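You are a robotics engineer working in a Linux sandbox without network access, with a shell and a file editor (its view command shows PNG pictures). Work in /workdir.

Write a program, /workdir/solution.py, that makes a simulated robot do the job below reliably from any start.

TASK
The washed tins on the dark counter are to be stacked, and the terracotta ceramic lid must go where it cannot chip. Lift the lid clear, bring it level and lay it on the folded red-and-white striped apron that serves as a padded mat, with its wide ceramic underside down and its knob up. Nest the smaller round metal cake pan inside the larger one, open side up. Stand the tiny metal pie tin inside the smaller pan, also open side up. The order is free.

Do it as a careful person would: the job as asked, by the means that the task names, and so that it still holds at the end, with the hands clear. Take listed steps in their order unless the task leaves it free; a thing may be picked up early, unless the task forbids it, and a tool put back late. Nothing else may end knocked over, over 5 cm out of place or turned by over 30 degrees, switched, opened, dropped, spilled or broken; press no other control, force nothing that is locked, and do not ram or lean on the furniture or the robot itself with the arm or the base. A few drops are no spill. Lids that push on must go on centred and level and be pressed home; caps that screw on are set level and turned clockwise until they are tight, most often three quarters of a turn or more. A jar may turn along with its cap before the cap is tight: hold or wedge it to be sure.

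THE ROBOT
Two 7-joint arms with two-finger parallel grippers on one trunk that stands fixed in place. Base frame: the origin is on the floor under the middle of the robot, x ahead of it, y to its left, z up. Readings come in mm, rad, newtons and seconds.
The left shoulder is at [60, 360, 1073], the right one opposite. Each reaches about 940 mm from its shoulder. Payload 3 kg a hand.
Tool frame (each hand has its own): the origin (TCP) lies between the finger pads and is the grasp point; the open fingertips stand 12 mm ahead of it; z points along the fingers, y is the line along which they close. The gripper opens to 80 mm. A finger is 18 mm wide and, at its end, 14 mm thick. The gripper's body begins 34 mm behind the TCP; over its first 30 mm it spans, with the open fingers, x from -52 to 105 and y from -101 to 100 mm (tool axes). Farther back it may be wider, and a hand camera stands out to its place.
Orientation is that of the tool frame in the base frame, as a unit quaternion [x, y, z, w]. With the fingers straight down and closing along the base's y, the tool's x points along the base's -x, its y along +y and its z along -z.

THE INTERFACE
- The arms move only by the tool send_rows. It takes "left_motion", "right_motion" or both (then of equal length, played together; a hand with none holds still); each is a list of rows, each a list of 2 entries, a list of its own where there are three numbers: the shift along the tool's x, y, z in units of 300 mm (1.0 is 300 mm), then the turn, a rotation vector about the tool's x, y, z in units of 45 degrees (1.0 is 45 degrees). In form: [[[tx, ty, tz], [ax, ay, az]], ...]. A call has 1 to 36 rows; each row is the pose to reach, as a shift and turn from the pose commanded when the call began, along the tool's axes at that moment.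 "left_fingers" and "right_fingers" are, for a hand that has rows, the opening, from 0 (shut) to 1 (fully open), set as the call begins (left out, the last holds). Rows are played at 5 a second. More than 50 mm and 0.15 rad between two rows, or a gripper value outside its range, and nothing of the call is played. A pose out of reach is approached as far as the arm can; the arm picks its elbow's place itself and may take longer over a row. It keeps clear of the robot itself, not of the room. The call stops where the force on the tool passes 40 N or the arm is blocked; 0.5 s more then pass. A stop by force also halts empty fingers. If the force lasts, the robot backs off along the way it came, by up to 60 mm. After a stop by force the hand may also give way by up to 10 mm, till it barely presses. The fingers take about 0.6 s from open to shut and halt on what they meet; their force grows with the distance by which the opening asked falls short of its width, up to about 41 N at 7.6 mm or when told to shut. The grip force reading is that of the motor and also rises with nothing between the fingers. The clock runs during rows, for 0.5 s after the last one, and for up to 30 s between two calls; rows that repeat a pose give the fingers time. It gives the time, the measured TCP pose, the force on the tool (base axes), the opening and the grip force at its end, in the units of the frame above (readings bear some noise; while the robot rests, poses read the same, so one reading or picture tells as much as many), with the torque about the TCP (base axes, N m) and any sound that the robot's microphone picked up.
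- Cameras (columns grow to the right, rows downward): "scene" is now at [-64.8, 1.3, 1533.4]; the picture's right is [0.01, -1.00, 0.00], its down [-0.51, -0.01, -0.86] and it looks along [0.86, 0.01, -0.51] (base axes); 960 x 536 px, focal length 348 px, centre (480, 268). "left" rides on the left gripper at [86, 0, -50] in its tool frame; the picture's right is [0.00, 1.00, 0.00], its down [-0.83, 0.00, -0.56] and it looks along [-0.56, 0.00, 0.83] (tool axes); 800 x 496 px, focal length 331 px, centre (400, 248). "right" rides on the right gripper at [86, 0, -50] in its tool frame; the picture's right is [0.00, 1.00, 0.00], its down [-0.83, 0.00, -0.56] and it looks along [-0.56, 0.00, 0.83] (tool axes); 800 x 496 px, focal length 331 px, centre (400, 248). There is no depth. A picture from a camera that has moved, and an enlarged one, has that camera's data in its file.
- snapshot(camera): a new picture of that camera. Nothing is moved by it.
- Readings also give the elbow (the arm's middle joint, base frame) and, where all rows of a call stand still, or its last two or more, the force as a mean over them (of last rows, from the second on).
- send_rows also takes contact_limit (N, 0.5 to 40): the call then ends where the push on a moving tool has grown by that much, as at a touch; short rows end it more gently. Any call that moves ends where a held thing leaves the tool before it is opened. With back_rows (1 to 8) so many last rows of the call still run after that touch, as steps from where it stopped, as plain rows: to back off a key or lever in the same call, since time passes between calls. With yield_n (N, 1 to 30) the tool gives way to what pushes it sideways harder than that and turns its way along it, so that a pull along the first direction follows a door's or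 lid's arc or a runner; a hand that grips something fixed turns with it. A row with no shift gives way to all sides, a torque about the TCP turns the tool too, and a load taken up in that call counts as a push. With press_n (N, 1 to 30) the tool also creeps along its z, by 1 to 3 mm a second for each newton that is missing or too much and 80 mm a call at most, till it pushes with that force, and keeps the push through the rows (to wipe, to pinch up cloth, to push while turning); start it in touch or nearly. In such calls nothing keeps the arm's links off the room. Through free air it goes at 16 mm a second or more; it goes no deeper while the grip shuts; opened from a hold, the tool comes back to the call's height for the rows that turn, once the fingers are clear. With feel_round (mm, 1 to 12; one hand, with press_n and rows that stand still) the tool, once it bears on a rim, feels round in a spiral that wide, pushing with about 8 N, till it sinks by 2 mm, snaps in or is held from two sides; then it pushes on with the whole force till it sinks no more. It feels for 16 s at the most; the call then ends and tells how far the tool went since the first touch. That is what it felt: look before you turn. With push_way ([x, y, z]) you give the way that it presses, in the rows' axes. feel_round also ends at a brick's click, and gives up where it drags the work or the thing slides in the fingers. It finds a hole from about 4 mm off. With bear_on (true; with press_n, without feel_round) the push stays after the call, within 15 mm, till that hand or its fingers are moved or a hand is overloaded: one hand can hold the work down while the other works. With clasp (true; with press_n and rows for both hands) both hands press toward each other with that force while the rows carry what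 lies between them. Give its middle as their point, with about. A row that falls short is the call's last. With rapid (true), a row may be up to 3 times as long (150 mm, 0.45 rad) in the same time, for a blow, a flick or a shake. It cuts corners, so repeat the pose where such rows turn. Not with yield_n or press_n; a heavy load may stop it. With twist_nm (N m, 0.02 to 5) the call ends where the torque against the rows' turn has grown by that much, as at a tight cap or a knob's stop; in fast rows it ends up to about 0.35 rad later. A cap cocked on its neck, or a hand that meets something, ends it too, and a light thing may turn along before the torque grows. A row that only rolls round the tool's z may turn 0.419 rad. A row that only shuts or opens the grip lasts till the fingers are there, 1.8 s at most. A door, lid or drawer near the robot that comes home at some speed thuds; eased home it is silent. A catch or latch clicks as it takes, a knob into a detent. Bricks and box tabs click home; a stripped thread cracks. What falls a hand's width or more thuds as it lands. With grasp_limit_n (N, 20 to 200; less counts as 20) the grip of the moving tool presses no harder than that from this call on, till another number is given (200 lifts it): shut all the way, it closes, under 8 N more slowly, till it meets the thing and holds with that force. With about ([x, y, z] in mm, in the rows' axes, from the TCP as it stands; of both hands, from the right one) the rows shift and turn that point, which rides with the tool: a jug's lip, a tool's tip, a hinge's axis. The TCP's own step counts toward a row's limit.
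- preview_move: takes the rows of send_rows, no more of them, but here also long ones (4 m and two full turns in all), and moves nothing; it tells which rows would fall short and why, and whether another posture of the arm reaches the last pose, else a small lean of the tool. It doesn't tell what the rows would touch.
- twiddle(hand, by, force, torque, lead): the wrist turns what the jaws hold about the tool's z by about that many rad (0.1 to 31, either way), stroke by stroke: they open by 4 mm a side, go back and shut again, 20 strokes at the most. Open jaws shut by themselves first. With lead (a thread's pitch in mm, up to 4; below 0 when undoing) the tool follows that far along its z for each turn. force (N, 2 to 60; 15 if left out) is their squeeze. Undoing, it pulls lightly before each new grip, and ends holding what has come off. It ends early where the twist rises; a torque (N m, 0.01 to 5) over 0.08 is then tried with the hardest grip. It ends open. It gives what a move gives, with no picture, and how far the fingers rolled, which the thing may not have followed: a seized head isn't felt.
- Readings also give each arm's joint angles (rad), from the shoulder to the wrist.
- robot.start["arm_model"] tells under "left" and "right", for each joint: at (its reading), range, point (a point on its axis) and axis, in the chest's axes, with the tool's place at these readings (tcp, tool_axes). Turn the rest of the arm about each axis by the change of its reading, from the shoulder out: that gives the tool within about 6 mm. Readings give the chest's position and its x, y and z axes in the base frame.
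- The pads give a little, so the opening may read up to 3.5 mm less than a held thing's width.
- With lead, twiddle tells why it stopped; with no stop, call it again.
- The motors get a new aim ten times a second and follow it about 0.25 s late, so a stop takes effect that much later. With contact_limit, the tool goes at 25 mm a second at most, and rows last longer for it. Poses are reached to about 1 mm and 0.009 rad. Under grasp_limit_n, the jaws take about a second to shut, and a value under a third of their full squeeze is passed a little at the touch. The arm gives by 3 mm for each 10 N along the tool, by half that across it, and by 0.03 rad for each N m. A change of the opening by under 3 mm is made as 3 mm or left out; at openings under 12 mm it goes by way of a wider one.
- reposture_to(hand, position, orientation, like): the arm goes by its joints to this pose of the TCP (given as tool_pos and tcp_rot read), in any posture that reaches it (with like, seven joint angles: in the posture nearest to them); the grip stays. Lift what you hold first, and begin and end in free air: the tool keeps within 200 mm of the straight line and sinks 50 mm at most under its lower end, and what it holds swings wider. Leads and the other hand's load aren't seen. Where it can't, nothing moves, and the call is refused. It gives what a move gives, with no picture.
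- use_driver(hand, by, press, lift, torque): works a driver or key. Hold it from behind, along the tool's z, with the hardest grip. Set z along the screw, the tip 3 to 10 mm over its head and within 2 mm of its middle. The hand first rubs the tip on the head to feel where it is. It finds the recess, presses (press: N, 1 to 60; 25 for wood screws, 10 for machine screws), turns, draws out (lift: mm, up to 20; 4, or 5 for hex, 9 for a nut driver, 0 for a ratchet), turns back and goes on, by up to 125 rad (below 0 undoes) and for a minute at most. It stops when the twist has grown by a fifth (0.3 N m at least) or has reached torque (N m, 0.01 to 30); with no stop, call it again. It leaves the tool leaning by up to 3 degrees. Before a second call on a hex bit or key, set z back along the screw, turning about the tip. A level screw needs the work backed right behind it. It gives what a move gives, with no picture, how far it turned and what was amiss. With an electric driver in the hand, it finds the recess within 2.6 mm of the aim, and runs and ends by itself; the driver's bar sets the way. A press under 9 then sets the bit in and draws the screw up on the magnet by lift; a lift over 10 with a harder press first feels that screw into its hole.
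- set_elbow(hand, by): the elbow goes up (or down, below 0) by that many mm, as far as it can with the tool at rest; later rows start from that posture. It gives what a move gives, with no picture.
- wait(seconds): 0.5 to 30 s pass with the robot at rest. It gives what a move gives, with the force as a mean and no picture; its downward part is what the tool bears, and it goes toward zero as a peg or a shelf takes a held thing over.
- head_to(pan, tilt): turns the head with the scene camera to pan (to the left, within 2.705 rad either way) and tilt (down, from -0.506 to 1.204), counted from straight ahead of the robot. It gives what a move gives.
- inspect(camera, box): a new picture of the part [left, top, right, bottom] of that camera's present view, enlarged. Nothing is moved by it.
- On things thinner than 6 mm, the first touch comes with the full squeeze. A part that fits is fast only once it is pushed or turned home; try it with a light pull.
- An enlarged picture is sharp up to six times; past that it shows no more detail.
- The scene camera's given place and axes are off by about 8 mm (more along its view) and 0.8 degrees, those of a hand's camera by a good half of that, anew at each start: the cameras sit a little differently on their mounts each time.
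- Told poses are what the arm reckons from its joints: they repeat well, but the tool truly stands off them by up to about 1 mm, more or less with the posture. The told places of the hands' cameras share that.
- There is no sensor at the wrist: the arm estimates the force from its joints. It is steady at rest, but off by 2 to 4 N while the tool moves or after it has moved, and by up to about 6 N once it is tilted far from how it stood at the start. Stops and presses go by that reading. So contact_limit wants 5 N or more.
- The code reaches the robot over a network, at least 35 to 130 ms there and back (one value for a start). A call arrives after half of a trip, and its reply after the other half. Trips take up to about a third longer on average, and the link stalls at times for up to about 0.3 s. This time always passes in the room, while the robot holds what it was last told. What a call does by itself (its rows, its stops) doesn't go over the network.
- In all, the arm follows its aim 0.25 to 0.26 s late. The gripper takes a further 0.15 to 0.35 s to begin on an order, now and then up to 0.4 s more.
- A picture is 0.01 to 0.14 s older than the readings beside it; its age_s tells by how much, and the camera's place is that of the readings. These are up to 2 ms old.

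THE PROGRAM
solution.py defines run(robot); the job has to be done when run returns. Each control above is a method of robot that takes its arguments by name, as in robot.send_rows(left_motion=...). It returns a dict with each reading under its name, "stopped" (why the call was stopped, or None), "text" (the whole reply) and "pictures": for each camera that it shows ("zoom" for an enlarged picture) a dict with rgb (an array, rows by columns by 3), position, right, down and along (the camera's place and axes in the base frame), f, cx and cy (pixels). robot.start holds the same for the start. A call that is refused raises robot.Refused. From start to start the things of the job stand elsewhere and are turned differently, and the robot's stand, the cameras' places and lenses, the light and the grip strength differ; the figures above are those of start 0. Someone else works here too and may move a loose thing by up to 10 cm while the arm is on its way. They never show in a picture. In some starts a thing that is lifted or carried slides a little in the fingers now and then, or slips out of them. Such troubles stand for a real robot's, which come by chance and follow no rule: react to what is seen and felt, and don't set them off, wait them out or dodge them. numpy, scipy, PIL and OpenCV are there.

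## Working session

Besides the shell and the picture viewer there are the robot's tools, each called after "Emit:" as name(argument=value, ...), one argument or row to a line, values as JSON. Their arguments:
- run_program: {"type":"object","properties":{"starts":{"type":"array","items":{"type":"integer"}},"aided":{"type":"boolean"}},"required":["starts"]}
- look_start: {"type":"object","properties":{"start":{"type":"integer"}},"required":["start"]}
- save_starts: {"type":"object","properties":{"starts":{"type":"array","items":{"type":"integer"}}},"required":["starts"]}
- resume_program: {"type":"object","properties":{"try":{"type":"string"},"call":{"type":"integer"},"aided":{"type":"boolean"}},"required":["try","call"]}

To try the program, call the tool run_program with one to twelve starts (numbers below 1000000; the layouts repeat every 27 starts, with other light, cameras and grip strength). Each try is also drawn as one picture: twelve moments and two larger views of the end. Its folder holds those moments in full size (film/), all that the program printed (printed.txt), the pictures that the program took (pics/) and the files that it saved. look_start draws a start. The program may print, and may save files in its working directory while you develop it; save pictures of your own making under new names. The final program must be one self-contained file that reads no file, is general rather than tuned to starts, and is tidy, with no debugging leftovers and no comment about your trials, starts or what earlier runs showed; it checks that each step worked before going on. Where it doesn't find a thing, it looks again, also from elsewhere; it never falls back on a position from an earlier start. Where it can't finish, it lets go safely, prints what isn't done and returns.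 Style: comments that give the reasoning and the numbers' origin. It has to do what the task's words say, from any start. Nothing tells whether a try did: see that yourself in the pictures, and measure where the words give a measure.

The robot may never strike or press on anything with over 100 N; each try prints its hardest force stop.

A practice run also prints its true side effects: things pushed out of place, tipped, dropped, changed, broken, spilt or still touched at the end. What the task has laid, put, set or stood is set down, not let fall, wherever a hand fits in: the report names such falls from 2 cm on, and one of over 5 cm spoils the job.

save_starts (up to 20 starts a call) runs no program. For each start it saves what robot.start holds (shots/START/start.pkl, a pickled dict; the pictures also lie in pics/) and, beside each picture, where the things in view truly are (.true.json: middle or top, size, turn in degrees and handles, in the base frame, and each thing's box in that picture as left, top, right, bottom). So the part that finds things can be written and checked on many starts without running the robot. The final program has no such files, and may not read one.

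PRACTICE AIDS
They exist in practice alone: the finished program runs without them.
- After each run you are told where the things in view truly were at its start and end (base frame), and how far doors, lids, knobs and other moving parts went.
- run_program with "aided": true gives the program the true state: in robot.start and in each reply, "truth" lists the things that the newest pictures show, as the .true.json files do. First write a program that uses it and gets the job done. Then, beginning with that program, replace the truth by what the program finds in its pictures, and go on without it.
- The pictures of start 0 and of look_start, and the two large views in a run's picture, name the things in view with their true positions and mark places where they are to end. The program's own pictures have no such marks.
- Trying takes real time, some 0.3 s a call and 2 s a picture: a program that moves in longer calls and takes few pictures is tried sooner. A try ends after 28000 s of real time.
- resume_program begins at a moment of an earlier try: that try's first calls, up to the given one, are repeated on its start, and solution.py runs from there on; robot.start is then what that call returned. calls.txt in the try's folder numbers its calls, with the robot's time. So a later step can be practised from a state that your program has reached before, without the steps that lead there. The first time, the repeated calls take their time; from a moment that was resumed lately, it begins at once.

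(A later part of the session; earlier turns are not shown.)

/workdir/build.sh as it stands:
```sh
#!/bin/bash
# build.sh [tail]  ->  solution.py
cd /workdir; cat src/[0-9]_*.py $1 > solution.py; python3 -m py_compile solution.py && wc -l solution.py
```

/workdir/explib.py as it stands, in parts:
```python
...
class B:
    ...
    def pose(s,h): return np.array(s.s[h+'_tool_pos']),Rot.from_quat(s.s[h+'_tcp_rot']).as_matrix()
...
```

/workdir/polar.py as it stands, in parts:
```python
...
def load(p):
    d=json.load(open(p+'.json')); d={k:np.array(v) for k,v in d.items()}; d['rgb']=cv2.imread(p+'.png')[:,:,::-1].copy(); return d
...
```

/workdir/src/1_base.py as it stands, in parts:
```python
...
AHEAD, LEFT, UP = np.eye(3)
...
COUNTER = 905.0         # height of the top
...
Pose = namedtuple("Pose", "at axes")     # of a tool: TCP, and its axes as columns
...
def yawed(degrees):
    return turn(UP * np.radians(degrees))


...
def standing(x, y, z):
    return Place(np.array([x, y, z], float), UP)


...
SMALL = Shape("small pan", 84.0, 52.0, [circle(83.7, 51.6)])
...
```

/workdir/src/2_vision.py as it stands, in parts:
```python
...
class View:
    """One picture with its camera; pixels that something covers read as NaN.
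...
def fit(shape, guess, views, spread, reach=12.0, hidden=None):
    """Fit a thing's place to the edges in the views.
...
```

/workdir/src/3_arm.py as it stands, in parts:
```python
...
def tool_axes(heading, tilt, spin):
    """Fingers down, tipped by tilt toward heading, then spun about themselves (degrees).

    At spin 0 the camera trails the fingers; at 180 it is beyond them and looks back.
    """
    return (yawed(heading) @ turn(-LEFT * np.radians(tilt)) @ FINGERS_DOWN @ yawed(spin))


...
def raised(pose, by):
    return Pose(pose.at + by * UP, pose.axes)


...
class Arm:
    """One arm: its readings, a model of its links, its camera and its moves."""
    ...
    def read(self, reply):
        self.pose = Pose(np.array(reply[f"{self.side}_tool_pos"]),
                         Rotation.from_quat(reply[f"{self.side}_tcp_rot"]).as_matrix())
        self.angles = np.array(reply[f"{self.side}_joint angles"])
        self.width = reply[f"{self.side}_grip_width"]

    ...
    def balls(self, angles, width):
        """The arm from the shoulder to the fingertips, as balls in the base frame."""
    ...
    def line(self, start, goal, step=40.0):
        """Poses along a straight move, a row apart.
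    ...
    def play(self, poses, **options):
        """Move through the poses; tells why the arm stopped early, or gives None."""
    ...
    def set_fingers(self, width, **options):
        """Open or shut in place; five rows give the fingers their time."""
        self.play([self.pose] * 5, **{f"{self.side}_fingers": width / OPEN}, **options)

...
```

```bash
cd /workdir && grep -v "rows . [0-9]* {} " runs/008_start24/dev.txt | grep -v '   fit' | cut -c1-170 | sed -n '20,95p'
```

```text
[42] lower 17s True
[43]   rows r 6 {'right_fingers': 1.0, 'grasp_limit_n': 200} [789.9, -323.1, 973.1] F [-0.1, 1.0, -1.7] w 80.1  []
[44]   rows r 8 {'contact_limit': 6} [777.6, -319.1, 1000.1] F [0.7, 0.3, -1.9] w 80.1  []
[45] move 83s lid
[48] survey 8s wall 1015.0 end -479.0 tub [647.2 419.1 902.4] apron Mat(foot=array([ 790., -330.,  925.]), yaw=45)
     lid [ 790.1 -325.2  925. ] tilt 0.3 err [-0.8 -0.3  0. ] true tilt 0
     large pan [606.3 -69.  904.3] tilt 0.3 err [ 0.1  1.1 -0.7] true tilt 0
     small pan [621.2 194.9 904.6] tilt 0.6 err [ 0.9  0.8 -0.4] true tilt 0
     pie tin [957.6 196.5 905.6] tilt 1.1 err [ 0.4 -0.4  0.1] true tilt 0
[48] plan small pan ('left', [0.15, -0.04, -0.99], array([606.3, -69. , 908.3]), -11, 20)
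[51]   rows l 6 {'left_fingers': 0.45} [547.7, 216.4, 1021.7] F [0.6, 0.0, 1.1] w 35.7  []
[53]   rows l 9 {'contact_limit': 6} [548.1, 216.6, 982.5] F [-0.2, 0.0, 0.1] w 35.7  []
[55]   rows l 9 {'contact_limit': 6} [547.4, 216.0, 947.1] F [0.7, 1.1, 1.0] w 35.7  []
[55] reach_for 35s small pan [621.  194.9 904.7] tilt 0.3 err [ 0.9  0.8 -0.3] true tilt 0
[56]   rows l 6 {'left_fingers': 0.0, 'grasp_limit_n': 200} [547.4, 216.0, 946.9] F [0.7, 0.7, 1.5] w 5.1  []
[58]   rows l 6 {'left_fingers': 0.1625, 'grasp_limit_n': 200} [547.2, 216.4, 1022.9] F [0.4, 0.2, -0.8] w 12.9  []
[59]   rows l 8 {'contact_limit': 6} [542.9, 217.3, 1052.4] F [1.3, -0.1, 0.1] w 12.9  []
[60] move RAISED Setback('the small pan slipped out of the fingers')
[63]   rows l 6 {'left_fingers': 1.0} [569.5, 177.4, 1296.5] F [-0.3, 0.2, 0.4] w 80.1  []
[65] survey 25s wall 1015.0 end -479.0 tub [647.2 418.3 902.8] apron Mat(foot=array([ 790., -330.,  925.]), yaw=42)
     lid [ 790.1 -325.4  925.7] tilt 0.4 err [-0.7 -0.4  0.7] true tilt 0
     large pan [606.5 -69.4 904.8] tilt 0.4 err [ 0.3  0.7 -0.2] true tilt 0
     small pan [623.3 198.9 904.9] tilt 0.8 err [ 0.9  0.9 -0.1] true tilt 0
     pie tin [957.7 196.  905.7] tilt 1.0 err [ 0.6 -0.9  0.2] true tilt 0
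[65] plan small pan ('left', [0.15, -0.04, -0.99], array([606.5, -69.4, 908.8]), -11, 20)
[68]   rows l 6 {'left_fingers': 0.45} [549.6, 219.3, 1022.4] F [0.5, -0.2, 0.9] w 36.0  []
[70]   rows l 10 {'contact_limit': 6} [549.9, 219.8, 982.4] F [0.4, 0.5, 2.5] w 36.0  []
[72]   rows l 10 {'contact_limit': 6} [549.7, 219.8, 1022.0] F [-0.2, 0.5, -0.9] w 36.0  []
[72] reach_for RAISED Setback('the small pan is no longer where it was')
[72] move RAISED Setback('the small pan is no longer where it was')
[75]   rows l 6 {'left_fingers': 1.0} [569.8, 177.3, 1296.3] F [0.1, -0.1, -0.8] w 79.8  []
[77] survey 34s wall 1015.0 end -479.0 tub [647.7 418.5 902.3] apron Mat(foot=array([ 790., -330.,  925.]), yaw=42)
     lid [ 790.2 -325.4  925.7] tilt 0.4 err [-0.6 -0.5  0.7] true tilt 0
     large pan [606.6 -69.4 904.6] tilt 0.4 err [ 0.3  0.7 -0.4] true tilt 0
     small pan [668.6 242.4 905.5] tilt 0.4 err [ 0.4 -0.6  0.5] true tilt 0
     pie tin [957.9 196.  905.8] tilt 1.1 err [ 0.7 -0.9  0.3] true tilt 0
[77] plan small pan ('left', [0.14, 0.08, -0.99], array([606.6, -69.4, 908.6]), -14, 20)
[80]   rows l 6 {'left_fingers': 0.45} [601.7, 204.8, 1022.9] F [0.5, 0.7, 1.5] w 35.7  []
[82]   rows l 10 {'contact_limit': 6} [602.0, 205.6, 982.4] F [0.5, -0.2, 1.1] w 35.7  []
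[84]   rows l 9 {'contact_limit': 6} [601.5, 203.9, 947.3] F [0.5, 1.1, 0.1] w 35.7  []
[84] reach_for 41s small pan [668.1 241.9 905.1] tilt 0.7 err [-0.2 -1.2  0.1] true tilt 0
[85]   rows l 6 {'left_fingers': 0.0, 'grasp_limit_n': 200} [601.3, 203.9, 947.3] F [0.2, 0.9, 0.1] w 5.7  []
[88] see_held 0s small pan [667.3 243.1 989.3] tilt 0.3 err [ 0.2 -0.   0.3] true tilt 1
[88] see_goal 0s [613.3 -65.3 908.6]
[91] see_held 0s small pan [613.4 -66.1 986.8] tilt 1.1 err [-0.1 -0.2 -0.2] true tilt 1
[91] see_goal 0s [613.7 -68.  908.6]
[93]   rows l 15 {'contact_limit': 6} [539.9, -88.9, 961.9] F [0.8, 0.3, -0.6] w 5.7  []
[94]   rows l 10 {'contact_limit': 6} [540.0, -88.8, 954.2] F [2.0, -0.1, 0.2] w 5.7 stopped in row 6 (left hand): the force on the tool changed by as much as was asked; 
[95]   rows l 7 {'contact_limit': 6} [540.4, -89.6, 953.4] F [0.9, 0.1, 0.4] w 5.7 stopped in row 3 (left hand): the force on the tool changed by as much as was asked; th
[97] see_held 0s small pan [614.3 -68.6 912.6] tilt 1.2 err [-0.3 -0.7 -0.4] true tilt 1
[97] lower 24s True
[98]   rows l 6 {'left_fingers': 0.1625, 'grasp_limit_n': 200} [540.4, -89.4, 953.9] F [1.9, -0.1, 2.8] w 12.3  []
[99]   rows l 8 {'contact_limit': 6} [535.3, -90.5, 983.2] F [0.7, 0.4, -0.7] w 12.6  []
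[100] move 114s small pan
[102]   rows l 6 {'left_fingers': 1.0} [569.1, 176.4, 1297.1] F [0.8, -0.4, 0.7] w 80.1  []
[104] survey 17s wall 1015.0 end -479.0 tub [647.6 419.  902.6] apron Mat(foot=array([ 790., -330.,  925.]), yaw=45)
     lid [ 790.2 -325.4  925.6] tilt 0.5 err [-0.6 -0.5  0.6] true tilt 0
     large pan [604.8 -70.3 904.7] tilt 0.4 err [ 0.6  0.8 -0.3] true tilt 0
     small pan [611.1 -69.9 908.4] tilt 0.8 err [ 0.8  0.2 -0.6] true tilt 0
     pie tin [957.7 195.9 905.9] tilt 1.1 err [ 0.5 -1.   0.4] true tilt 0
[104] plan pie tin None
[104] plan pie tin ('left', [0.71, 0.12, -0.69], array([580., 141., 905.]), -47, 18)
[107]   rows l 10 {'contact_limit': 6} [956.8, 197.2, 966.5] F [0.4, 0.5, 1.8] w 80.1  []
[109]   rows l 9 {'contact_limit': 6} [956.1, 198.1, 929.8] F [1.4, -0.2, 0.2] w 80.1  []
[109] reach_for 23s pie tin [956.6 197.4 904. ] tilt 0.9 err [-0.5  0.5 -1.5] true tilt 0
[110]   rows l 6 {'left_fingers': 0.0, 'grasp_limit_n': 20} [956.1, 198.1, 929.8] F [1.4, -0.2, 0.2] w 66.0  []
[113] see_held 0s pie tin [956.2 198.5 924.9] tilt 0.7 err [-0.9  0.6 -1.6] true tilt 0
[113] see_goal 0s [580. 141. 905.]
[116] see_held 0s pie tin [579.2 142.6 925.6] tilt 1.3 err [ 0.1  1.8 -1.9] true tilt 1
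[116] see_goal 0s [580. 141. 905.]
[118]   rows l 3 {'contact_limit': 6} [580.4, 138.7, 943.5] F [0.4, 2.0, 0.5] w 65.4  []
[119]   rows l 10 {'contact_limit': 6} [580.9, 139.2, 930.0] F [1.3, 0.7, 1.0] w 65.4 stopped in row 8 (left hand): the force on the tool changed by as much as was asked;
[120]   rows l 5 {'contact_limit': 6} [580.1, 139.1, 929.9] F [1.5, 0.5, 1.0] w 65.4 stopped in row 3 (left hand): the force on the tool changed by as much as was asked; 
[122] see_held 0s pie tin [579.6 141.5 903.7] tilt 0.7 err [ 0.5  1.5 -1.8] true tilt 0
[122] lower 15s True
[123]   rows l 6 {'left_fingers': 1.0, 'grasp_limit_n': 200} [580.2, 139.1, 930.0] F [1.5, 0.5, 0.9] w 80.1  []
```

```bash
cd /workdir && grep -v "rows . [0-9]* {} " runs/008_start12/dev.txt | cut -c1-190 | sed -n '38,112p'
```

```text
[52]   rows l 6 {'left_fingers': 0.45} [531.6, 140.6, 1022.1] F [-0.6, -0.7, 0.3] w 35.6  []
[53]    fit small pan (8, 2, 0.02) [601.6 107.7 904.8] 0.1 share 0.93 extent 0.91
[54]   rows l 9 {'contact_limit': 6} [531.8, 139.8, 982.8] F [0.6, -0.5, 0.5] w 35.6  []
[55]    fit small pan (8, 2, 0.02) [601.8 108.1 904.8] 0.2 share 0.93 extent 0.65
[56]   rows l 8 {'contact_limit': 6} [533.4, 139.7, 947.8] F [-0.4, -0.1, 1.1] w 35.6  []
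[56] reach_for 35s small pan [601.8 108.1 904.8] tilt 0.2 err [ 0.9  0.  -0.2] true tilt 0
[57]   rows l 6 {'left_fingers': 0.0, 'grasp_limit_n': 200} [533.3, 139.7, 947.7] F [0.4, -1.1, 1.3] w 2.7  []
[60]    fit small pan (4, 4, 0.06) [604.3 108.2 985.5] 1.4 share 0.26 extent 0.22
[60]    fit small pan (12, 12, 0.25) [603.3 104.2 965.6] 7.0 share 0.42 extent 0.53
[60] see_held RAISED Setback('the small pan is not to be seen in the hand')
[61]   rows l 23 {'contact_limit': 6} [532.9, 140.0, 977.8] F [-0.9, -1.1, 0.6] w 0.0 stopped in row 19 (left hand): the held thing left the tool; the commanded pose is now the measured one 
[62]   rows l 15 {'contact_limit': 6} [533.6, 139.8, 969.5] F [0.0, -2.0, 0.5] w 0.0 stopped in row 6 (left hand): the force on the tool changed by as much as was asked; the commanded pose n
[63]   rows l 12 {'contact_limit': 6} [533.1, 139.8, 969.5] F [-1.2, -1.8, 0.9] w 0.0 stopped in row 3 (left hand): the force on the tool changed by as much as was asked; the commanded pose 
[64]   rows l 6 {'left_fingers': 0.1625, 'grasp_limit_n': 200} [533.1, 139.7, 969.5] F [-0.9, -1.6, 0.2] w 13.0  []
[65]   rows l 8 {'contact_limit': 6} [528.9, 141.7, 999.4] F [-0.7, -1.2, 0.4] w 13.0  []
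[66] move RAISED Setback('the small pan is not to be seen in the hand')
[70]   rows l 6 {'left_fingers': 1.0} [569.5, 176.4, 1296.6] F [-2.1, -3.9, 2.1] w 79.9  []
[72] survey 30s wall 1015.0 end -581.0 tub [646.5 317.2 902. ] apron Mat(foot=array([ 655., -468.,  925.]), yaw=84)
     lid [ 653.8 -466.9  923. ] tilt 2.5 err [-0.5 -2.8 -2. ] true tilt 0
     large pan [ 605.9 -169.5  904.6] tilt 0.2 err [-0.2 -0.4 -0.4] true tilt 0
     small pan [609.5 115.5 904.6] tilt 0.3 err [ 0.4  0.5 -0.4] true tilt 0
     pie tin [834.2 191.6 904.7] tilt 0.8 err [ 0.1 -0.3 -0.8] true tilt 0
[72] plan small pan ('left', [0.14, -0.06, -0.99], array([ 605.9, -169.5,  908.6]), -10, 20)
[75]   rows l 6 {'left_fingers': 0.45} [539.8, 146.3, 1022.4] F [0.7, -0.7, 1.0] w 36.5  []
[76]    fit small pan (8, 2, 0.02) [611.1 106.1 904. ] 0.6 share 0.17 extent 0.17
[77]   rows l 10 {'contact_limit': 6} [539.5, 146.6, 1062.4] F [-0.6, -0.4, -0.5] w 36.5  []
[77] reach_for RAISED Setback('the small pan is no longer where it was')
[77] move RAISED Setback('the small pan is no longer where it was')
[80]   rows l 6 {'left_fingers': 1.0} [569.9, 176.4, 1295.8] F [-1.6, -3.8, 2.7] w 79.7  []
[82] survey 34s wall 1015.0 end -578.0 tub [646.5 317.5 901.8] apron Mat(foot=array([ 655., -468.,  925.]), yaw=84)
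     lid [ 654.  -466.7  922.8] tilt 2.6 err [-0.3 -2.7 -2.2] true tilt 0
     large pan [ 605.9 -169.4  904.5] tilt 0.3 err [-0.2 -0.2 -0.5] true tilt 0
     small pan [633.1  42.  904.3] tilt 0.6 err [-0.2  0.  -0.7] true tilt 0
     pie tin [834.3 191.8 904.5] tilt 0.8 err [ 0.2 -0.1 -1. ] true tilt 0
[82] plan small pan ('left', [0.14, -0.08, -0.99], array([ 605.9, -169.4,  908.5]), -8, 20)
[84]   rows l 6 {'left_fingers': 0.45} [566.2, 78.9, 1022.1] F [-0.2, -0.6, 0.0] w 35.6  []
[85]    fit small pan (8, 2, 0.02) [633.7  42.7 904.7] 0.4 share 0.95 extent 0.95
[86]   rows l 9 {'contact_limit': 6} [566.6, 79.9, 982.2] F [-0.2, -1.3, 0.0] w 35.6  []
[87]    fit small pan (8, 2, 0.02) [633.7  42.6 904.8] 0.2 share 0.97 extent 0.62
[88]   rows l 8 {'contact_limit': 6} [567.1, 79.2, 947.9] F [-0.3, -1.0, -0.2] w 35.6  []
[88] reach_for 33s small pan [633.7  42.6 904.8] tilt 0.2 err [ 0.7  0.7 -0.2] true tilt 0
[89]   rows l 6 {'left_fingers': 0.0, 'grasp_limit_n': 200} [567.2, 79.2, 947.5] F [-0.3, -1.0, 0.1] w 2.7  []
[91]   rows l 6 {'left_fingers': 0.1625, 'grasp_limit_n': 200} [567.2, 79.4, 1030.5] F [0.4, -1.1, -0.1] w 13.0  []
[92]   rows l 7 {'contact_limit': 6} [562.6, 82.0, 1060.1] F [0.1, -0.3, -0.3] w 13.0  []
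[93] move RAISED Setback('the small pan slipped out of the fingers')
[95]   rows l 6 {'left_fingers': 1.0} [569.3, 176.7, 1296.7] F [-1.7, -4.1, 1.4] w 79.9  []
[97] survey 21s wall 1015.0 end -578.0 tub [647.  317.6 902. ] apron Mat(foot=array([ 655., -468.,  925.]), yaw=84)
     lid [ 655.  -466.5  925.9] tilt 0.3 err [-0.  -1.6  0.9] true tilt 0
     large pan [ 606.1 -169.3  904.5] tilt 0.3 err [-0.1 -0.2 -0.5] true tilt 0
     small pan [623.9  39.3 904.2] tilt 0.4 err [-0.3  0.4 -0.8] true tilt 0
     pie tin [834.4 191.6 904.6] tilt 0.8 err [ 0.4 -0.2 -0.9] true tilt 0
[97] plan small pan ('left', [0.14, -0.08, -0.99], array([ 606.1, -169.3,  908.5]), -7, 20)
[99]   rows l 6 {'left_fingers': 0.45} [556.7, 75.8, 1021.9] F [0.1, -0.3, -1.0] w 35.9  []
[100]    fit small pan (8, 2, 0.02) [624.3  40.  904.8] 0.4 share 0.93 extent 0.93
[101]   rows l 9 {'contact_limit': 6} [557.4, 77.1, 982.2] F [-0.6, -0.6, -0.3] w 35.9  []
[102]    fit small pan (8, 2, 0.02) [624.1  40.  905. ] 0.2 share 0.95 extent 0.62
[103]   rows l 8 {'contact_limit': 6} [558.3, 77.9, 947.7] F [-1.0, -0.7, 0.7] w 35.9  []
[103] reach_for 33s small pan [624.1  40.  905. ] tilt 0.2 err [0.1 1.  0. ] true tilt 0
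[104]   rows l 6 {'left_fingers': 0.0, 'grasp_limit_n': 200} [558.3, 77.8, 947.9] F [-1.2, -0.6, 1.0] w 3.0  []
[107]    fit small pan (4, 4, 0.06) [621.1  43.3 988.3] 0.9 share 0.94 extent 0.85
[107]    fit small pan (12, 12, 0.25) [621.   43.5 988.4] 1.0 share 0.92 extent 0.83
[107] see_held 0s small pan [621.1  43.3 988.3] tilt 0.9 err [-0.6  3.1 -0.7] true tilt 1
[107] see_goal 0s [ 612.9 -171.2  908.5]
[110]    fit small pan (4, 4, 0.06) [ 613.  -174.7  986.9] 0.7 share 0.94 extent 0.76
[110]    fit small pan (12, 12, 0.25) [ 613.1 -175.2  987.1] 1.1 share 0.96 extent 0.78
[110] see_held 0s small pan [ 613.  -174.7  986.9] tilt 0.7 err [-1.1  0.6 -1.2] true tilt 1
[110] see_goal 0s [ 612.4 -173.3  908.5]
[112]   rows l 15 {'contact_limit': 6} [555.3, -127.7, 962.0] F [0.3, -0.8, -0.7] w 2.7  []
[113]   rows l 10 {'contact_limit': 6} [555.4, -127.9, 950.8] F [0.1, -1.8, 0.0] w 2.7 stopped in row 8 (left hand): the force on the tool changed by as much as was asked; the commanded pose
[114]   rows l 6 {'contact_limit': 6} [555.2, -127.1, 951.0] F [0.0, -1.3, 0.8] w 2.7 stopped in row 3 (left hand): the force on the tool changed by as much as was asked; the commanded pose 
[116]    fit small pan (4, 4, 0.06) [ 613.3 -172.   908. ] 0.6 share 0.96 extent 0.91
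[116]    fit small pan (12, 12, 0.25) [ 613.7 -174.   909.4] 1.7 share 0.99 extent 0.91
[116] see_held 0s small pan [ 613.3 -172.   908. ] tilt 0.6 err [-1.   0.9 -2.1] true tilt 1
[116] lower 28s True
[117]   rows l 6 {'left_fingers': 0.1625, 'grasp_limit_n': 200} [555.4, -127.4, 951.9] F [1.6, -3.3, 2.6] w 12.4  []
```

```bash
cd /workdir && python3 - <<'EOF'
import pickle
for run,idx in (('008_start12',[57,58,61,89,90,104,105]),('008_start24',[56,57,85,86])):
    st,log=pickle.load(open(f'runs/{run}/log.pkl','rb'))
    for i in idx:
        n,k,o=log[i-1]
        T=[(t['centre'],t['tilt']) for t in o.get('truth',[]) if t['name']=='small cake pan']
        print(run,i,n,len(k.get('left_motion',[])),o['time'],o['left_tool_pos'],o['left_contact_force'],o['left_torque'],o['left_grip_width'],o['left_finger_force'],(o['stopped'] or '')[:80],T,[l for l in o['text'].split('\n') if 'ound' in l or 'hear' in l or 'thud' in l])
    for i in ([59,60] if '12' in run else []):
        n,k,o=log[i-1]; print(i,[t for t in o.get('truth',[]) if t['name']=='small cake pan'])
EOF
grep -n "" runs/008_start12/calls.txt | sed -n '57,62p'; ls runs/008_start12/pics | grep png | tr '\n' ' '
```

```text
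008_start12 57 send_rows 6 116.0 [533.3, 139.7, 947.7] [0.4, -1.1, 1.3] [0.22, 0.25, 0.23] 2.7 37.1  [([605.0, 119.0, 934.0], 1)] []
008_start12 58 send_rows 6 117.8 [532.7, 140.9, 1031.3] [-0.3, -0.7, 1.9] [0.11, 0.12, 0.06] 2.4 37.5  [([590.0, 125.0, 962.0], 28)] []
008_start12 61 send_rows 23 122.2 [532.9, 140.0, 977.8] [-0.9, -1.1, 0.6] [0.04, -0.01, 0.22] 0.0 28.9 stopped in row 19 (left hand): the held thing left the tool; the commanded pose  [([609.0, 116.0, 931.0], 0)] []
008_start12 89 send_rows 6 190.3 [567.2, 79.2, 947.5] [-0.3, -1.0, 0.1] [0.15, 0.15, 0.19] 2.7 37.0  [([629.0, 37.0, 934.0], 2)] []
008_start12 90 send_rows 6 191.9 [567.0, 79.4, 1030.6] [0.6, -1.3, -0.3] [0.02, 0.22, 0.13] 0.0 28.8 stopped in row 6 (left hand): the held thing left the tool; the commanded pose i [([624.0, 39.0, 931.0], 0)] []
008_start12 104 send_rows 6 218.8 [558.3, 77.8, 947.9] [-1.2, -0.6, 1.0] [0.1, 0.09, 0.26] 3.0 37.1  [([622.0, 40.0, 931.0], 0)] []
008_start12 105 send_rows 6 220.7 [558.5, 78.3, 1030.1] [-0.1, -1.4, -2.1] [0.22, 0.39, 0.16] 2.7 37.0  [([622.0, 40.0, 1015.0], 1)] []
59 [{'name': 'small cake pan', 'centre': [590.0, 125.0, 962.0], 'size': [168.0, 160.0, 52.0], 'yaw': 33.0, 'tilt': 28, 'foot_top_z': [886.0, 1039.0]}]
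60 [{'name': 'small cake pan', 'centre': [590.0, 125.0, 962.0], 'size': [168.0, 160.0, 52.0], 'yaw': 33.0, 'tilt': 28, 'foot_top_z': [886.0, 1039.0]}]
008_start24 56 send_rows 6 109.8 [547.4, 216.0, 946.9] [0.7, 0.7, 1.5] [0.04, 0.13, 0.39] 5.1 40.6  [([622.0, 200.0, 932.0], 1)] []
008_start24 57 send_rows 6 111.3 [547.2, 216.4, 1022.9] [0.5, 0.3, -1.0] [-0.14, 0.04, -0.06] 0.0 31.4 stopped in row 5 (left hand): the held thing left the tool; the commanded pose i [([622.0, 198.0, 931.0], 0)] []
008_start24 85 send_rows 6 179.4 [601.3, 203.9, 947.3] [0.2, 0.9, 0.1] [-0.39, 0.18, 0.15] 5.7 41.0  [([668.0, 242.0, 932.0], 1)] []
008_start24 86 send_rows 6 181.2 [600.4, 204.7, 1030.8] [0.4, 0.2, -1.8] [-0.03, 0.13, -0.02] 5.7 41.3  [([667.0, 243.0, 1015.0], 1)] []
57:57 116.0 s send_rows
58:58 117.8 s send_rows
59:59 118.0 s snapshot
60:60 118.1 s snapshot
61:61 122.2 s send_rows
62:62 124.0 s send_rows
000_left.png 000_right.png 000_scene.png 007_left.png 008_right.png 011_left.png 013_left.png 016_left.png 022_right.png 024_right.png 027_right.png 031_left.png 032_right.png 035_right.png 037_right.png 042_left.png 043_right.png 047_left.png 048_right.png 054_left.png 055_right.png 062_left.png 063_right.png 069_left.png 071_left.png 076_left.png 077_right.png 091_left.png 092_right.png 097_left.png 104_left.png 105_right.png 109_left.png 111_left.png 121_left.png 122_right.png 126_left.png 128_left.png 133_left.png 134_right.png 136_left.png 137_right.png 143_left.png 144_right.png 150_left.png 151_right.png 155_left.png 157_left.png 162_left.png 163_right.png 165_left.png 166_right.png 172_left.png 173_right.png 178_left.png 179_right.png 182_left.png 184_left.png 188_left.png 189_right.png 191_left.png 192_right.png 198_left.png 199_right.png 204_left.png 205_right.png 
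```

```bash
cd /workdir && cat runs/008_start24/dev.txt | grep -v '   fit' | cut -c1-170 | sed -n '/^\[123\]/,/^\[126\]/p' | head -14; python3 - <<'EOF'
import pickle
st,log=pickle.load(open('/workdir/runs/008_start24/log.pkl','rb'))
print(st['arm_model']['left']['range'])
for i in (119,123,124,125): print(i,log[i-1][2]['left_joint angles'],log[i-1][2]['left_tool_pos'],log[i-1][2]['left_elbow'])
EOF
```

```text
[123]   rows l 6 {'left_fingers': 1.0, 'grasp_limit_n': 200} [580.2, 139.1, 930.0] F [1.5, 0.5, 0.9] w 80.1  []
[124]   rows l 7 {'contact_limit': 6} [562.9, 152.7, 949.9] F [1.1, 2.2, 1.0] w 80.1  []
[125]   rows l 4 {} [537.0, 172.8, 981.3] F [1.0, -0.3, -0.4] w 80.1  []
[125] move 85s pie tin
[125] survey RAISED Setback('no clear way for the left arm')
[125] survey RAISED Setback('no clear way for the left arm')
[125] survey RAISED Setback('no clear way for the left arm')
[125] survey RAISED Setback('no clear way for the left arm')
[125] survey RAISED Setback('no clear way for the left arm')
[125] survey RAISED Setback('no clear way for the left arm')
[125] survey RAISED Setback('no clear way for the left arm')
[125] survey RAISED Setback('no clear way for the left arm')
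[125] survey RAISED Setback('no clear way for the left arm')
[125] survey RAISED Setback('no clear way for the left arm')
[[-2.86234, 2.86234], [-1.72788, 1.72788], [-2.86234, 2.86234], [0.10472, 3.03687], [-2.86234, 2.86234], [-0.57596, 3.12414], [-3.64774, 2.07694]]
119 [-0.314, 0.356, 0.585, 2.548, -0.36, -0.471, -3.243] [580.9, 139.2, 930.0] [239.9, 371.1, 1345.2]
123 [-0.312, 0.354, 0.583, 2.55, -0.363, -0.473, -3.239] [580.2, 139.1, 930.0] [240.0, 370.1, 1346.1]
124 [-0.44, 0.26, 0.658, 2.611, -0.501, -0.457, -3.115] [562.9, 152.7, 949.9] [212.2, 375.9, 1361.9]
125 [-0.681, 0.106, 0.784, 2.655, -0.883, -0.454, -2.768] [537.0, 172.8, 981.3] [168.1, 372.1, 1380.9]
```

```bash
cd /workdir && python3 -c "
from PIL import Image
fs=['008_start12/pics/071_left','008_start12/pics/076_left','008_start12/pics/077_right','008_start12/pics/133_left']
ims=[Image.open(f'runs/{f}.png') for f in fs]
m=Image.new('RGB',(1600,992))
for i,im in enumerate(ims): m.paste(im,((i%2)*800,(i//2)*496))
m.save('tmp_m.png')
"
```

```text
(no output)
```

View /workdir/tmp_m.png

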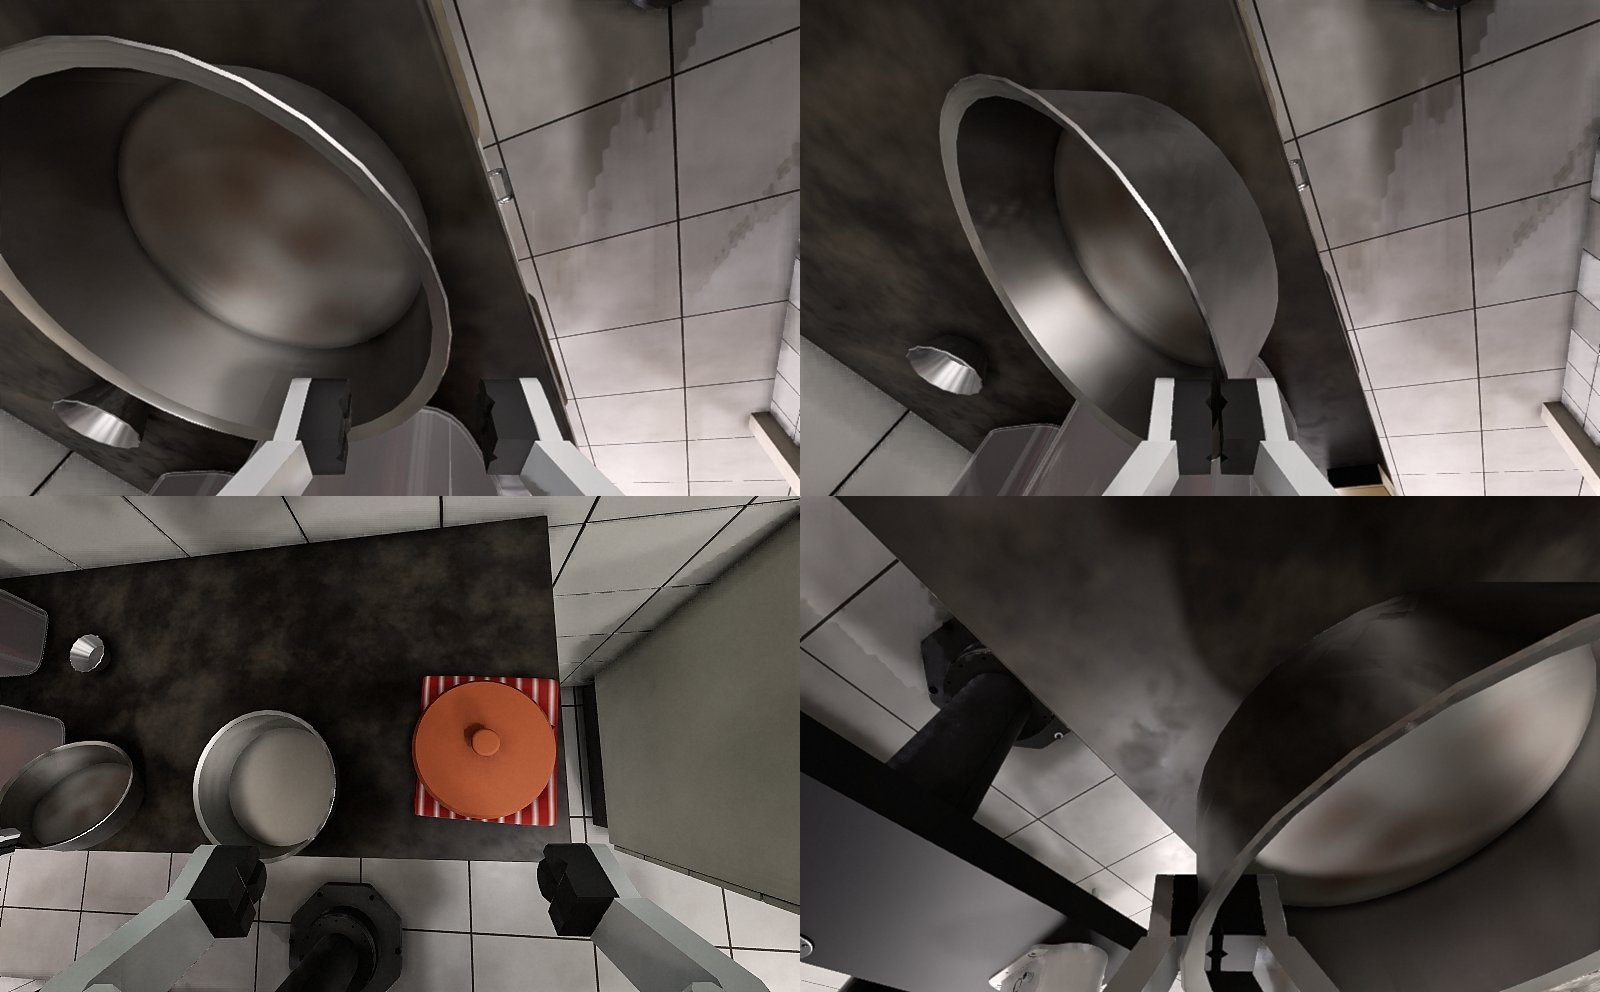

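```bash
cd /workdir && cat > tail_pinch.py <<'EOF'


import pickle
def run(robot):
    base = pickle.load(open('/workdir/shots/0/start.pkl', 'rb'))
    class R:
        start = {**base, **robot.start}
        def __getattr__(s, n): return getattr(robot, n)
    r = R(); arm = Arm(r, 'left'); np.set_printoptions(suppress=True, precision=0)
    def pan():
        t = [t for t in robot.snapshot(camera='left')['truth'] if t['name'] == 'small cake pan'][0]
        return np.array(t['centre']), t['tilt'], t['yaw']
    rng = np.random.default_rng(1)
    arm.play(arm.line(arm.pose, raised(arm.pose, 50)))
    for k in range(14):
        c, tilt, yaw = pan()
        if tilt > 3: print('fallen', c, tilt); break
        depth = (9, 16)[k % 2]
        h = -20 + rng.uniform(-18, 18)
        g = Pose(np.r_[c[:2], COUNTER] + yawed(h) @ [-76 + (depth - 9) * 0.16, 0, 52 - depth], tool_axes(h, 9, 90))
        arm.play(arm.line(arm.pose, raised(g, 50)), left_fingers=36 / 80)
        arm.play(arm.line(arm.pose, g, 15))
        arm.set_fingers(0); w = arm.width; c1 = pan()
        s = arm.play(arm.line(arm.pose, raised(g, 84), 20)); c2 = pan(); w2 = arm.width
        s = s or arm.play([Pose(arm.pose.at + [0, y, 0], arm.pose.axes) for y in (-20, -40, -20, 0, -20, -40, -20, 0)]); c3 = pan()
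        print(k, 'depth', depth, f'phase {(h - yaw) % 36:.0f}', 'w', w, w2, arm.width, 'shut', c1[0] - c, c1[1], 'up', c2[0] - c1[0], c2[1], 'moved', c3[0] - c2[0], c3[1], (s or '')[:20])
        if arm.width > 1.5: arm.play(arm.line(arm.pose, raised(g, 1), 12))
        arm.set_fingers(36)
        arm.play(arm.line(arm.pose, Pose(np.r_[arm.pose.at[:2], max(1000, arm.pose.at[2])], arm.pose.axes), 20))
EOF
./build.sh tail_pinch.py; grep -n "reach_for.*small" runs/008_start13/dev.txt | cut -c1-60
```

```text
1201 solution.py
64:[54] reach_for 24s small pan [617.1 180.1 905.9] tilt 0.3
```

Emit:
resume_program(
  try="runs/008_start12",
  call=56,
  aided=true,
)

```text
start 12: the program ran to its end; ended at 342 s after 168 calls; force stops 0; side effects: cocoa tub/cap came off; picture: runs/009_start12/film.png
truly, at the start (base frame, mm): filter lid middle [609.0, -170.0, 993.0], turned 0.0 degrees; folded apron middle [657.0, -473.0, 915.0], turned 85.0 degrees; small cake pan middle [601.0, 108.0, 931.0], turned 20.0 degrees; empty pie tin middle [834.0, 192.0, 917.0], turned -53.0 degrees; dirty pan top [601.0, 108.0, 909.0], turned 20.0 degrees; cocoa tub lid middle [646.0, 315.0, 1086.0], turned 0.0 degrees; cocoa tub middle [646.0, 315.0, 996.0], turned 0.0 degrees; cinnamon jar middle [866.0, 395.0, 1180.0], turned -70.0 degrees; guava paste tub lid middle [876.0, 380.0, 1091.0], turned 0.0 degrees; pink macaron drawer middle [899.0, -88.0, 1273.0], slid to 0.0 (shut 0.0, open 115.0); oats tub lid middle [671.0, 510.0, 1076.0], turned 0.0 degrees; guava paste tub middle [876.0, 380.0, 999.0], turned 0.0 degrees; round cake pan middle [606.0, -170.0, 936.0], turned 0.0 degrees; green leaf drawer middle [899.0, -88.0, 1358.0], slid to 0.0 (shut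 0.0, open 115.0); oats tub middle [671.0, 510.0, 991.0], turned 0.0 degrees; yellow macaron drawer middle [899.0, -344.0, 1273.0], slid to 0.0 (shut 0.0, open 115.0)
truly, at the end (base frame, mm): filter lid middle [655.0, -465.0, 952.0], turned -64.0 degrees; folded apron middle [657.0, -473.0, 915.0], turned 85.0 degrees; small cake pan middle [589.0, 126.0, 931.0], turned 29.0 degrees; round pan top [606.0, -169.0, 909.0], turned 0.0 degrees; empty pie tin middle [834.0, 192.0, 917.0], turned -53.0 degrees; dirty pan top [589.0, 126.0, 909.0], turned 29.0 degrees; cocoa tub middle [669.0, 344.0, 996.0], turned -2.0 degrees; cocoa tub lid middle [671.0, 349.0, 1091.0], turned -3.0 degrees; round cake pan middle [606.0, -169.0, 936.0], turned 0.0 degrees; yellow macaron drawer middle [899.0, -344.0, 1273.0], slid to 0.0 (shut 0.0, open 115.0); brown macaron drawer middle [899.0, -472.0, 1273.0], slid to 0.0 (shut 0.0, open 115.0); purple butterfly drawer middle [899.0, -344.0, 1358.0], slid to 0.0 (shut 0.0, open 115.0); orange butterfly drawer middle [899.0, -472.0, 1358.0], slid to 0.0 (shut 0.0, open 115.0); counter middle drawer middle [676.0, 50.0, 691.0], slid to 0.0 (shut 0.0, open 330.0); matchbox middle [526.0, 490.0, 914.0], turned 8.0 degrees; red heart drawer middle [899.0, -344.0, 1443.0], slid to 0.0 (shut 0.0, open 115.0)
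truly, parts that move: pink macaron drawer slides from 0 (shut) to 115 (open) mm: 0 at the start, 0 to 0 on the way, 0 at the end; green leaf drawer slides from 0 (shut) to 115 (open) mm: 0 at the start, 0 to 0 on the way, 0 at the end; yellow macaron drawer slides from 0 (shut) to 115 (open) mm: 0 at the start, 0 to 0 on the way, 0 at the end; purple butterfly drawer slides from 0 (shut) to 115 (open) mm: 0 at the start, 0 to 0 on the way, 0 at the end; green macaron drawer slides from 0 (shut) to 115 (open) mm: 0 at the start, 0 to 0 on the way, 0 at the end; brown macaron drawer slides from 0 (shut) to 115 (open) mm: 0 at the start, 0 to 0 on the way, 0 at the end; red heart drawer slides from 0 (shut) to 115 (open) mm: 0 at the start, 0 to 0 on the way, 0 at the end; brown leaf drawer slides from 0 (shut) to 115 (open) mm: 0 at the start, 0 to 0 on the way, 0 at the end
0 depth 9 phase 32 w 4.6 3.8 3.5 shut [2. 7. 3.] 2 up [-15.   5.  29.] 29 moved [-2. -6.  0.] 29 
1 depth 16 phase 35 w 5.4 5.4 5.4 shut [1. 2. 1.] 1 up [ 1.  1. 78.] 1 moved [-1. -1.  0.] 1 
2 depth 9 phase 3 w 5.1 5.1 5.1 shut [-3. -4.  1.] 0 up [ 0.  0. 85.] 1 moved [ 0. -1.  0.] 1 
3 depth 16 phase 35 w 5.7 5.7 5.7 shut [1. 1. 1.] 1 up [ 0.  0. 83.] 1 moved [0. 0. 1.] 1 
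4 depth 9 phase 11 w 2.7 0.0 0.0 shut [-5. -6.  4.] 3 up [-7.  6. -4.] 0 moved [0. 0. 0.] 0 stopped in row 6 (le
5 depth 16 phase 22 w 2.7 2.7 2.7 shut [1. 6. 2.] 1 up [-1.  1. 84.] 2 moved [ 0. -1.  1.] 2 
6 depth 9 phase 33 w 5.1 5.1 5.1 shut [0. 6. 3.] 2 up [ 1.  0. 83.] 2 moved [ 0.  0. -1.] 2 
7 depth 16 phase 13 w 2.7 2.7 2.7 shut [-4. -5.  2.] 1 up [ 1.  1. 83.] 2 moved [-1. -1.  0.] 2 
8 depth 9 phase 23 w 2.7 2.7 2.7 shut [0. 8. 3.] 2 up [ 1.  1. 85.] 2 moved [0. 0. 0.] 2 
9 depth 16 phase 35 w 5.4 5.4 5.4 shut [2. 2. 1.] 1 up [ 0.  0. 84.] 1 moved [ 0.  0. -1.] 1 
10 depth 9 phase 23 w 2.7 2.7 2.7 shut [0. 8. 1.] 1 up [-1. -1. 85.] 1 moved [0. 1. 0.] 1 
11 depth 16 phase 9 w 2.7 2.7 2.7 shut [ -4. -10.   2.] 1 up [-1.  1. 83.] 2 moved [0. 0. 1.] 2 
12 depth 9 phase 10 w 2.7 2.7 2.7 shut [-6. -8.  3.] 1 up [-1.  0. 85.] 2 moved [1. 0. 0.] 2 
13 depth 16 phase 34 w 5.4 5.4 5.4 shut [0. 2. 1.] 0 up [ 1.  1. 84.] 1 moved [ 0.  0. -1.] 1
```

```bash
cd /workdir && python3 - <<'EOF'
s=open('tail_pinch.py').read()
s=s.replace("range(14)","range(36)").replace("depth = (9, 16)[k % 2]","depth = (9, 14, 19)[k % 3]; flare = (9, 6, 12)[k // 3 % 3]")
s=s.replace("h = -20 + rng.uniform(-18, 18)","h = 5 + rng.uniform(-18, 18)").replace("tool_axes(h, 9, 90)","tool_axes(h, flare, 90)")
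s=s.replace("""        s = s or arm.play([Pose(arm.pose.at + [0, y, 0], arm.pose.axes) for y in (-20, -40, -20, 0, -20, -40, -20, 0)]); c3 = pan()
""","""        v = View(robot.snapshot(camera='left')['pictures']['left'], 'left', np.zeros(6), arm.balls(arm.angles, arm.width))
        f = fit(SMALL, standing(*c2[0] - 26 * UP), [v], (4, 4, 0.06)); lean = np.degrees(f.place.axis @ yawed(h))[:2]
        sh = np.r_[np.array([600, 130]) - c2[0][:2], 0]
        s = s or arm.play(arm.line(arm.pose, Pose(arm.pose.at + sh, arm.pose.axes), 20))
""")
s=s.replace("'moved', c3[0] - c2[0], c3[1], ","'lean', lean.round(1).tolist(), ").replace("print(k, 'depth', depth,","print('d', depth, 'f', flare,").replace("'w', w, w2, arm.width,","'w', w, arm.width,")
s=s.replace("raised(g, 1), 12","raised(arm.pose, -83), 12")
open('tail_pinch.py','w').write(s)
EOF
./build.sh tail_pinch.py
```

```text
1204 solution.py
```

Emit:
resume_program(
  try="runs/008_start13",
  call=54,
  aided=true,
)

```text
start 13: the program ran to its end; ended at 632 s after 433 calls; force stops 0; side effects: none; picture: runs/010_start13/film.png
truly, at the start (base frame, mm): filter lid middle [670.0, -70.0, 993.0], turned 0.0 degrees; folded apron middle [740.0, -345.0, 915.0], turned -67.0 degrees; small cake pan middle [617.0, 182.0, 931.0], turned -167.0 degrees; empty pie tin middle [854.0, 269.0, 917.0], turned -180.0 degrees; dirty pan top [617.0, 182.0, 909.0], turned -167.0 degrees; cocoa tub lid middle [707.0, 415.0, 1086.0], turned 0.0 degrees; cocoa tub middle [707.0, 415.0, 996.0], turned 0.0 degrees; pink macaron drawer middle [899.0, 12.0, 1273.0], slid to 0.0 (shut 0.0, open 115.0); round cake pan middle [667.0, -70.0, 936.0], turned 0.0 degrees; yellow macaron drawer middle [899.0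, -244.0, 1273.0], slid to 0.0 (shut 0.0, open 115.0); green leaf drawer middle [899.0, 12.0, 1358.0], slid to 0.0 (shut 0.0, open 115.0); brown macaron drawer middle [899.0, -372.0, 1273.0], slid to 0.0 (shut 0.0, open 115.0); purple butterfly drawer middle [899.0, -244.0, 1358.0], slid to 0.0 (shut 0.0, open 115.0); green macaron drawer middle [899.0, -116.0, 1273.0], slid to 0.0 (shut 0.0, open 115.0); brown leaf drawer middle [899.0, -116.0, 1358.0], slid to 0.0 (shut 0.0, open 115.0)
truly, at the end (base frame, mm): filter lid middle [738.0, -335.0, 952.0], turned -59.0 degrees; folded apron middle [740.0, -345.0, 915.0], turned -67.0 degrees; small cake pan middle [600.0, 130.0, 931.0], turned -142.0 degrees; round pan top [667.0, -69.0, 909.0], turned 0.0 degrees; empty pie tin middle [854.0, 269.0, 917.0], turned -180.0 degrees; dirty pan top [600.0, 130.0, 909.0], turned -142.0 degrees; round cake pan middle [667.0, -69.0, 936.0], turned 0.0 degrees; brown macaron drawer middle [899.0, -372.0, 1273.0], slid to 0.0 (shut 0.0, open 115.0); orange butterfly drawer middle [899.0, -372.0, 1358.0], slid to 0.0 (shut 0.0, open 115.0); counter middle drawer middle [676.0, 150.0, 691.0], slid to 0.0 (shut 0.0, open 330.0); cocoa tub middle [707.0, 415.0, 996.0], turned 0.0 degrees; yellow macaron drawer middle [899.0, -244.0, 1273.0], slid to 0.0 (shut 0.0, open 115.0); purple butterfly drawer middle [899.0, -244.0, 1358.0], slid to 0.0 (shut 0.0, open 115.0); green macaron drawer middle [899.0, -116.0, 1273.0], slid to 0.0 (shut 0.0, open 115.0); brown leaf drawer middle [899.0, -116.0, 1358.0], slid to 0.0 (shut 0.0, open 115.0)
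truly, parts that move: pink macaron drawer slides from 0 (shut) to 115 (open) mm: 0 at the start, 0 to 0 on the way, 0 at the end; yellow macaron drawer slides from 0 (shut) to 115 (open) mm: 0 at the start, 0 to 0 on the way, 0 at the end; green leaf drawer slides from 0 (shut) to 115 (open) mm: 0 at the start, 0 to 0 on the way, 0 at the end; brown macaron drawer slides from 0 (shut) to 115 (open) mm: 0 at the start, 0 to 0 on the way, 0 at the end; purple butterfly drawer slides from 0 (shut) to 115 (open) mm: 0 at the start, 0 to 0 on the way, 0 at the end; green macaron drawer slides from 0 (shut) to 115 (open) mm: 0 at the start, 0 to 0 on the way, 0 at the end; brown leaf drawer slides from 0 (shut) to 115 (open) mm: 0 at the start, 0 to 0 on the way, 0 at the end; counter middle drawer slides from 0 (shut) to 330 (open) mm: 0 at the start, 0 to 0 on the way, 0 at the end
d 14 f 12 phase 10 w 2.7 2.7 shut [ -1. -10.   6.] 4 up [ 0. -1. 85.] 5 lean [-2.8, -0.1] 
d 19 f 12 phase 23 w 2.7 2.7 shut [-2.  5.  6.] 4 up [ 0.  1. 83.] 4 lean [-0.7, -0.2] 
d 9 f 9 phase 35 w 5.4 5.4 shut [1. 3. 1.] 1 up [ 0.  0. 85.] 1 lean [0.1, 1.2] 
d 14 f 9 phase 22 w 2.7 2.7 shut [-3.  5.  2.] 1 up [ 0.  1. 84.] 2 lean [-0.1, 0.2] 
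d 19 f 9 phase 10 w 2.7 2.7 shut [  0. -10.   2.] 1 up [-1.  1. 84.] 1 lean [0.4, -0.4] 
d 9 f 6 phase 11 w 2.7 2.7 shut [ -2. -10.   1.] 1 up [-1.  1. 82.] 2 lean [1.7, -0.3] 
d 14 f 6 phase 34 w 5.7 5.4 shut [0. 4. 0.] 0 up [-1.  2. 79.] 3 lean [3.7, -0.3] 
d 19 f 6 phase 13 w 3.0 2.7 shut [-2. -6.  0.] 0 up [ 0.  0. 81.] 2 lean [1.9, -1.1] 
d 9 f 12 phase 23 w 3.0 3.0 shut [-2.  7.  2.] 1 up [ 0.  0. 85.] 2 lean [-1.2, -0.0] 
d 14 f 12 phase 7 w 3.8 3.8 shut [ -2. -10.   5.] 4 up [-1. -1. 85.] 4 lean [-2.5, 0.7] 
d 19 f 12 phase 25 w 2.7 2.7 shut [-1.  7.  6.] 4 up [ 0.  1. 83.] 4 lean [-2.0, 1.6] 
d 9 f 9 phase 11 w 2.7 2.7 shut [-4. -7.  3.] 3 up [ 1. -2. 84.] 2 lean [-0.7, -1.2] 
d 14 f 9 phase 20 w 2.7 2.7 shut [-1.  3.  2.] 1 up [-1.  0. 82.] 1 lean [-0.8, -0.0] 
d 19 f 9 phase 35 w 5.7 5.7 shut [1. 1. 1.] 0 up [-1.  1. 84.] 1 lean [0.3, 0.1] 
d 9 f 6 phase 17 w 3.5 3.0 shut [-1. -1.  0.] 0 up [-2.  0. 78.] 4 lean [4.0, -0.5] 
d 14 f 6 phase 25 w 2.7 2.7 shut [-2. 10.  1.] 0 up [ 0.  0. 79.] 2 lean [2.1, -0.5] 
d 19 f 6 phase 35 w 5.7 5.7 shut [0. 2. 0.] 0 up [ 0.  1. 80.] 3 lean [2.3, -0.8] 
d 9 f 12 phase 33 w 4.6 4.6 shut [-3.  9.  5.] 3 up [ 0.  0. 86.] 4 lean [-2.9, 0.8] 
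d 14 f 12 phase 17 w 2.7 2.7 shut [-1. -1.  5.] 4 up [-1. -1. 85.] 5 lean [-2.2, 0.8] 
d 19 f 12 phase 11 w 2.7 2.7 shut [-1. -9.  5.] 4 up [ 1.  1. 84.] 4 lean [-1.4, -0.7] 
d 9 f 9 phase 9 w 2.7 2.7 shut [ -3. -12.   3.] 1 up [ 0.  1. 85.] 2 lean [-0.6, 0.2] 
d 14 f 9 phase 14 w 2.7 2.7 shut [-2. -6.  1.] 1 up [-1.  1. 85.] 1 lean [-0.2, 0.4] 
d 19 f 9 phase 11 w 2.7 2.7 shut [ 2. -9.  2.] 1 up [ 0.  1. 83.] 1 lean [0.3, -0.5] 
d 9 f 6 phase 2 w 5.7 5.7 shut [ 1. -1.  1.] 1 up [ 0.  0. 79.] 3 lean [3.7, -0.3] 
d 14 f 6 phase 24 w 2.7 2.7 shut [-1.  9.  1.] 0 up [ 1.  0. 80.] 2 lean [2.4, -0.4] 
d 19 f 6 phase 0 w 5.9 5.7 shut [0. 0. 0.] 0 up [ 1.  1. 79.] 3 lean [3.4, -0.5] 
d 9 f 12 phase 6 w 3.8 3.8 shut [  3. -12.   6.] 4 up [-1.  1. 85.] 4 lean [-2.1, 0.4] 
d 14 f 12 phase 9 w 2.7 2.7 shut [  0. -12.   5.] 4 up [ 1.  1. 85.] 5 lean [-2.8, 0.0] 
d 19 f 12 phase 29 w 2.7 2.7 shut [-6. 12.  6.] 4 up [ 1.  0. 83.] 4 lean [-2.0, 1.6]
```

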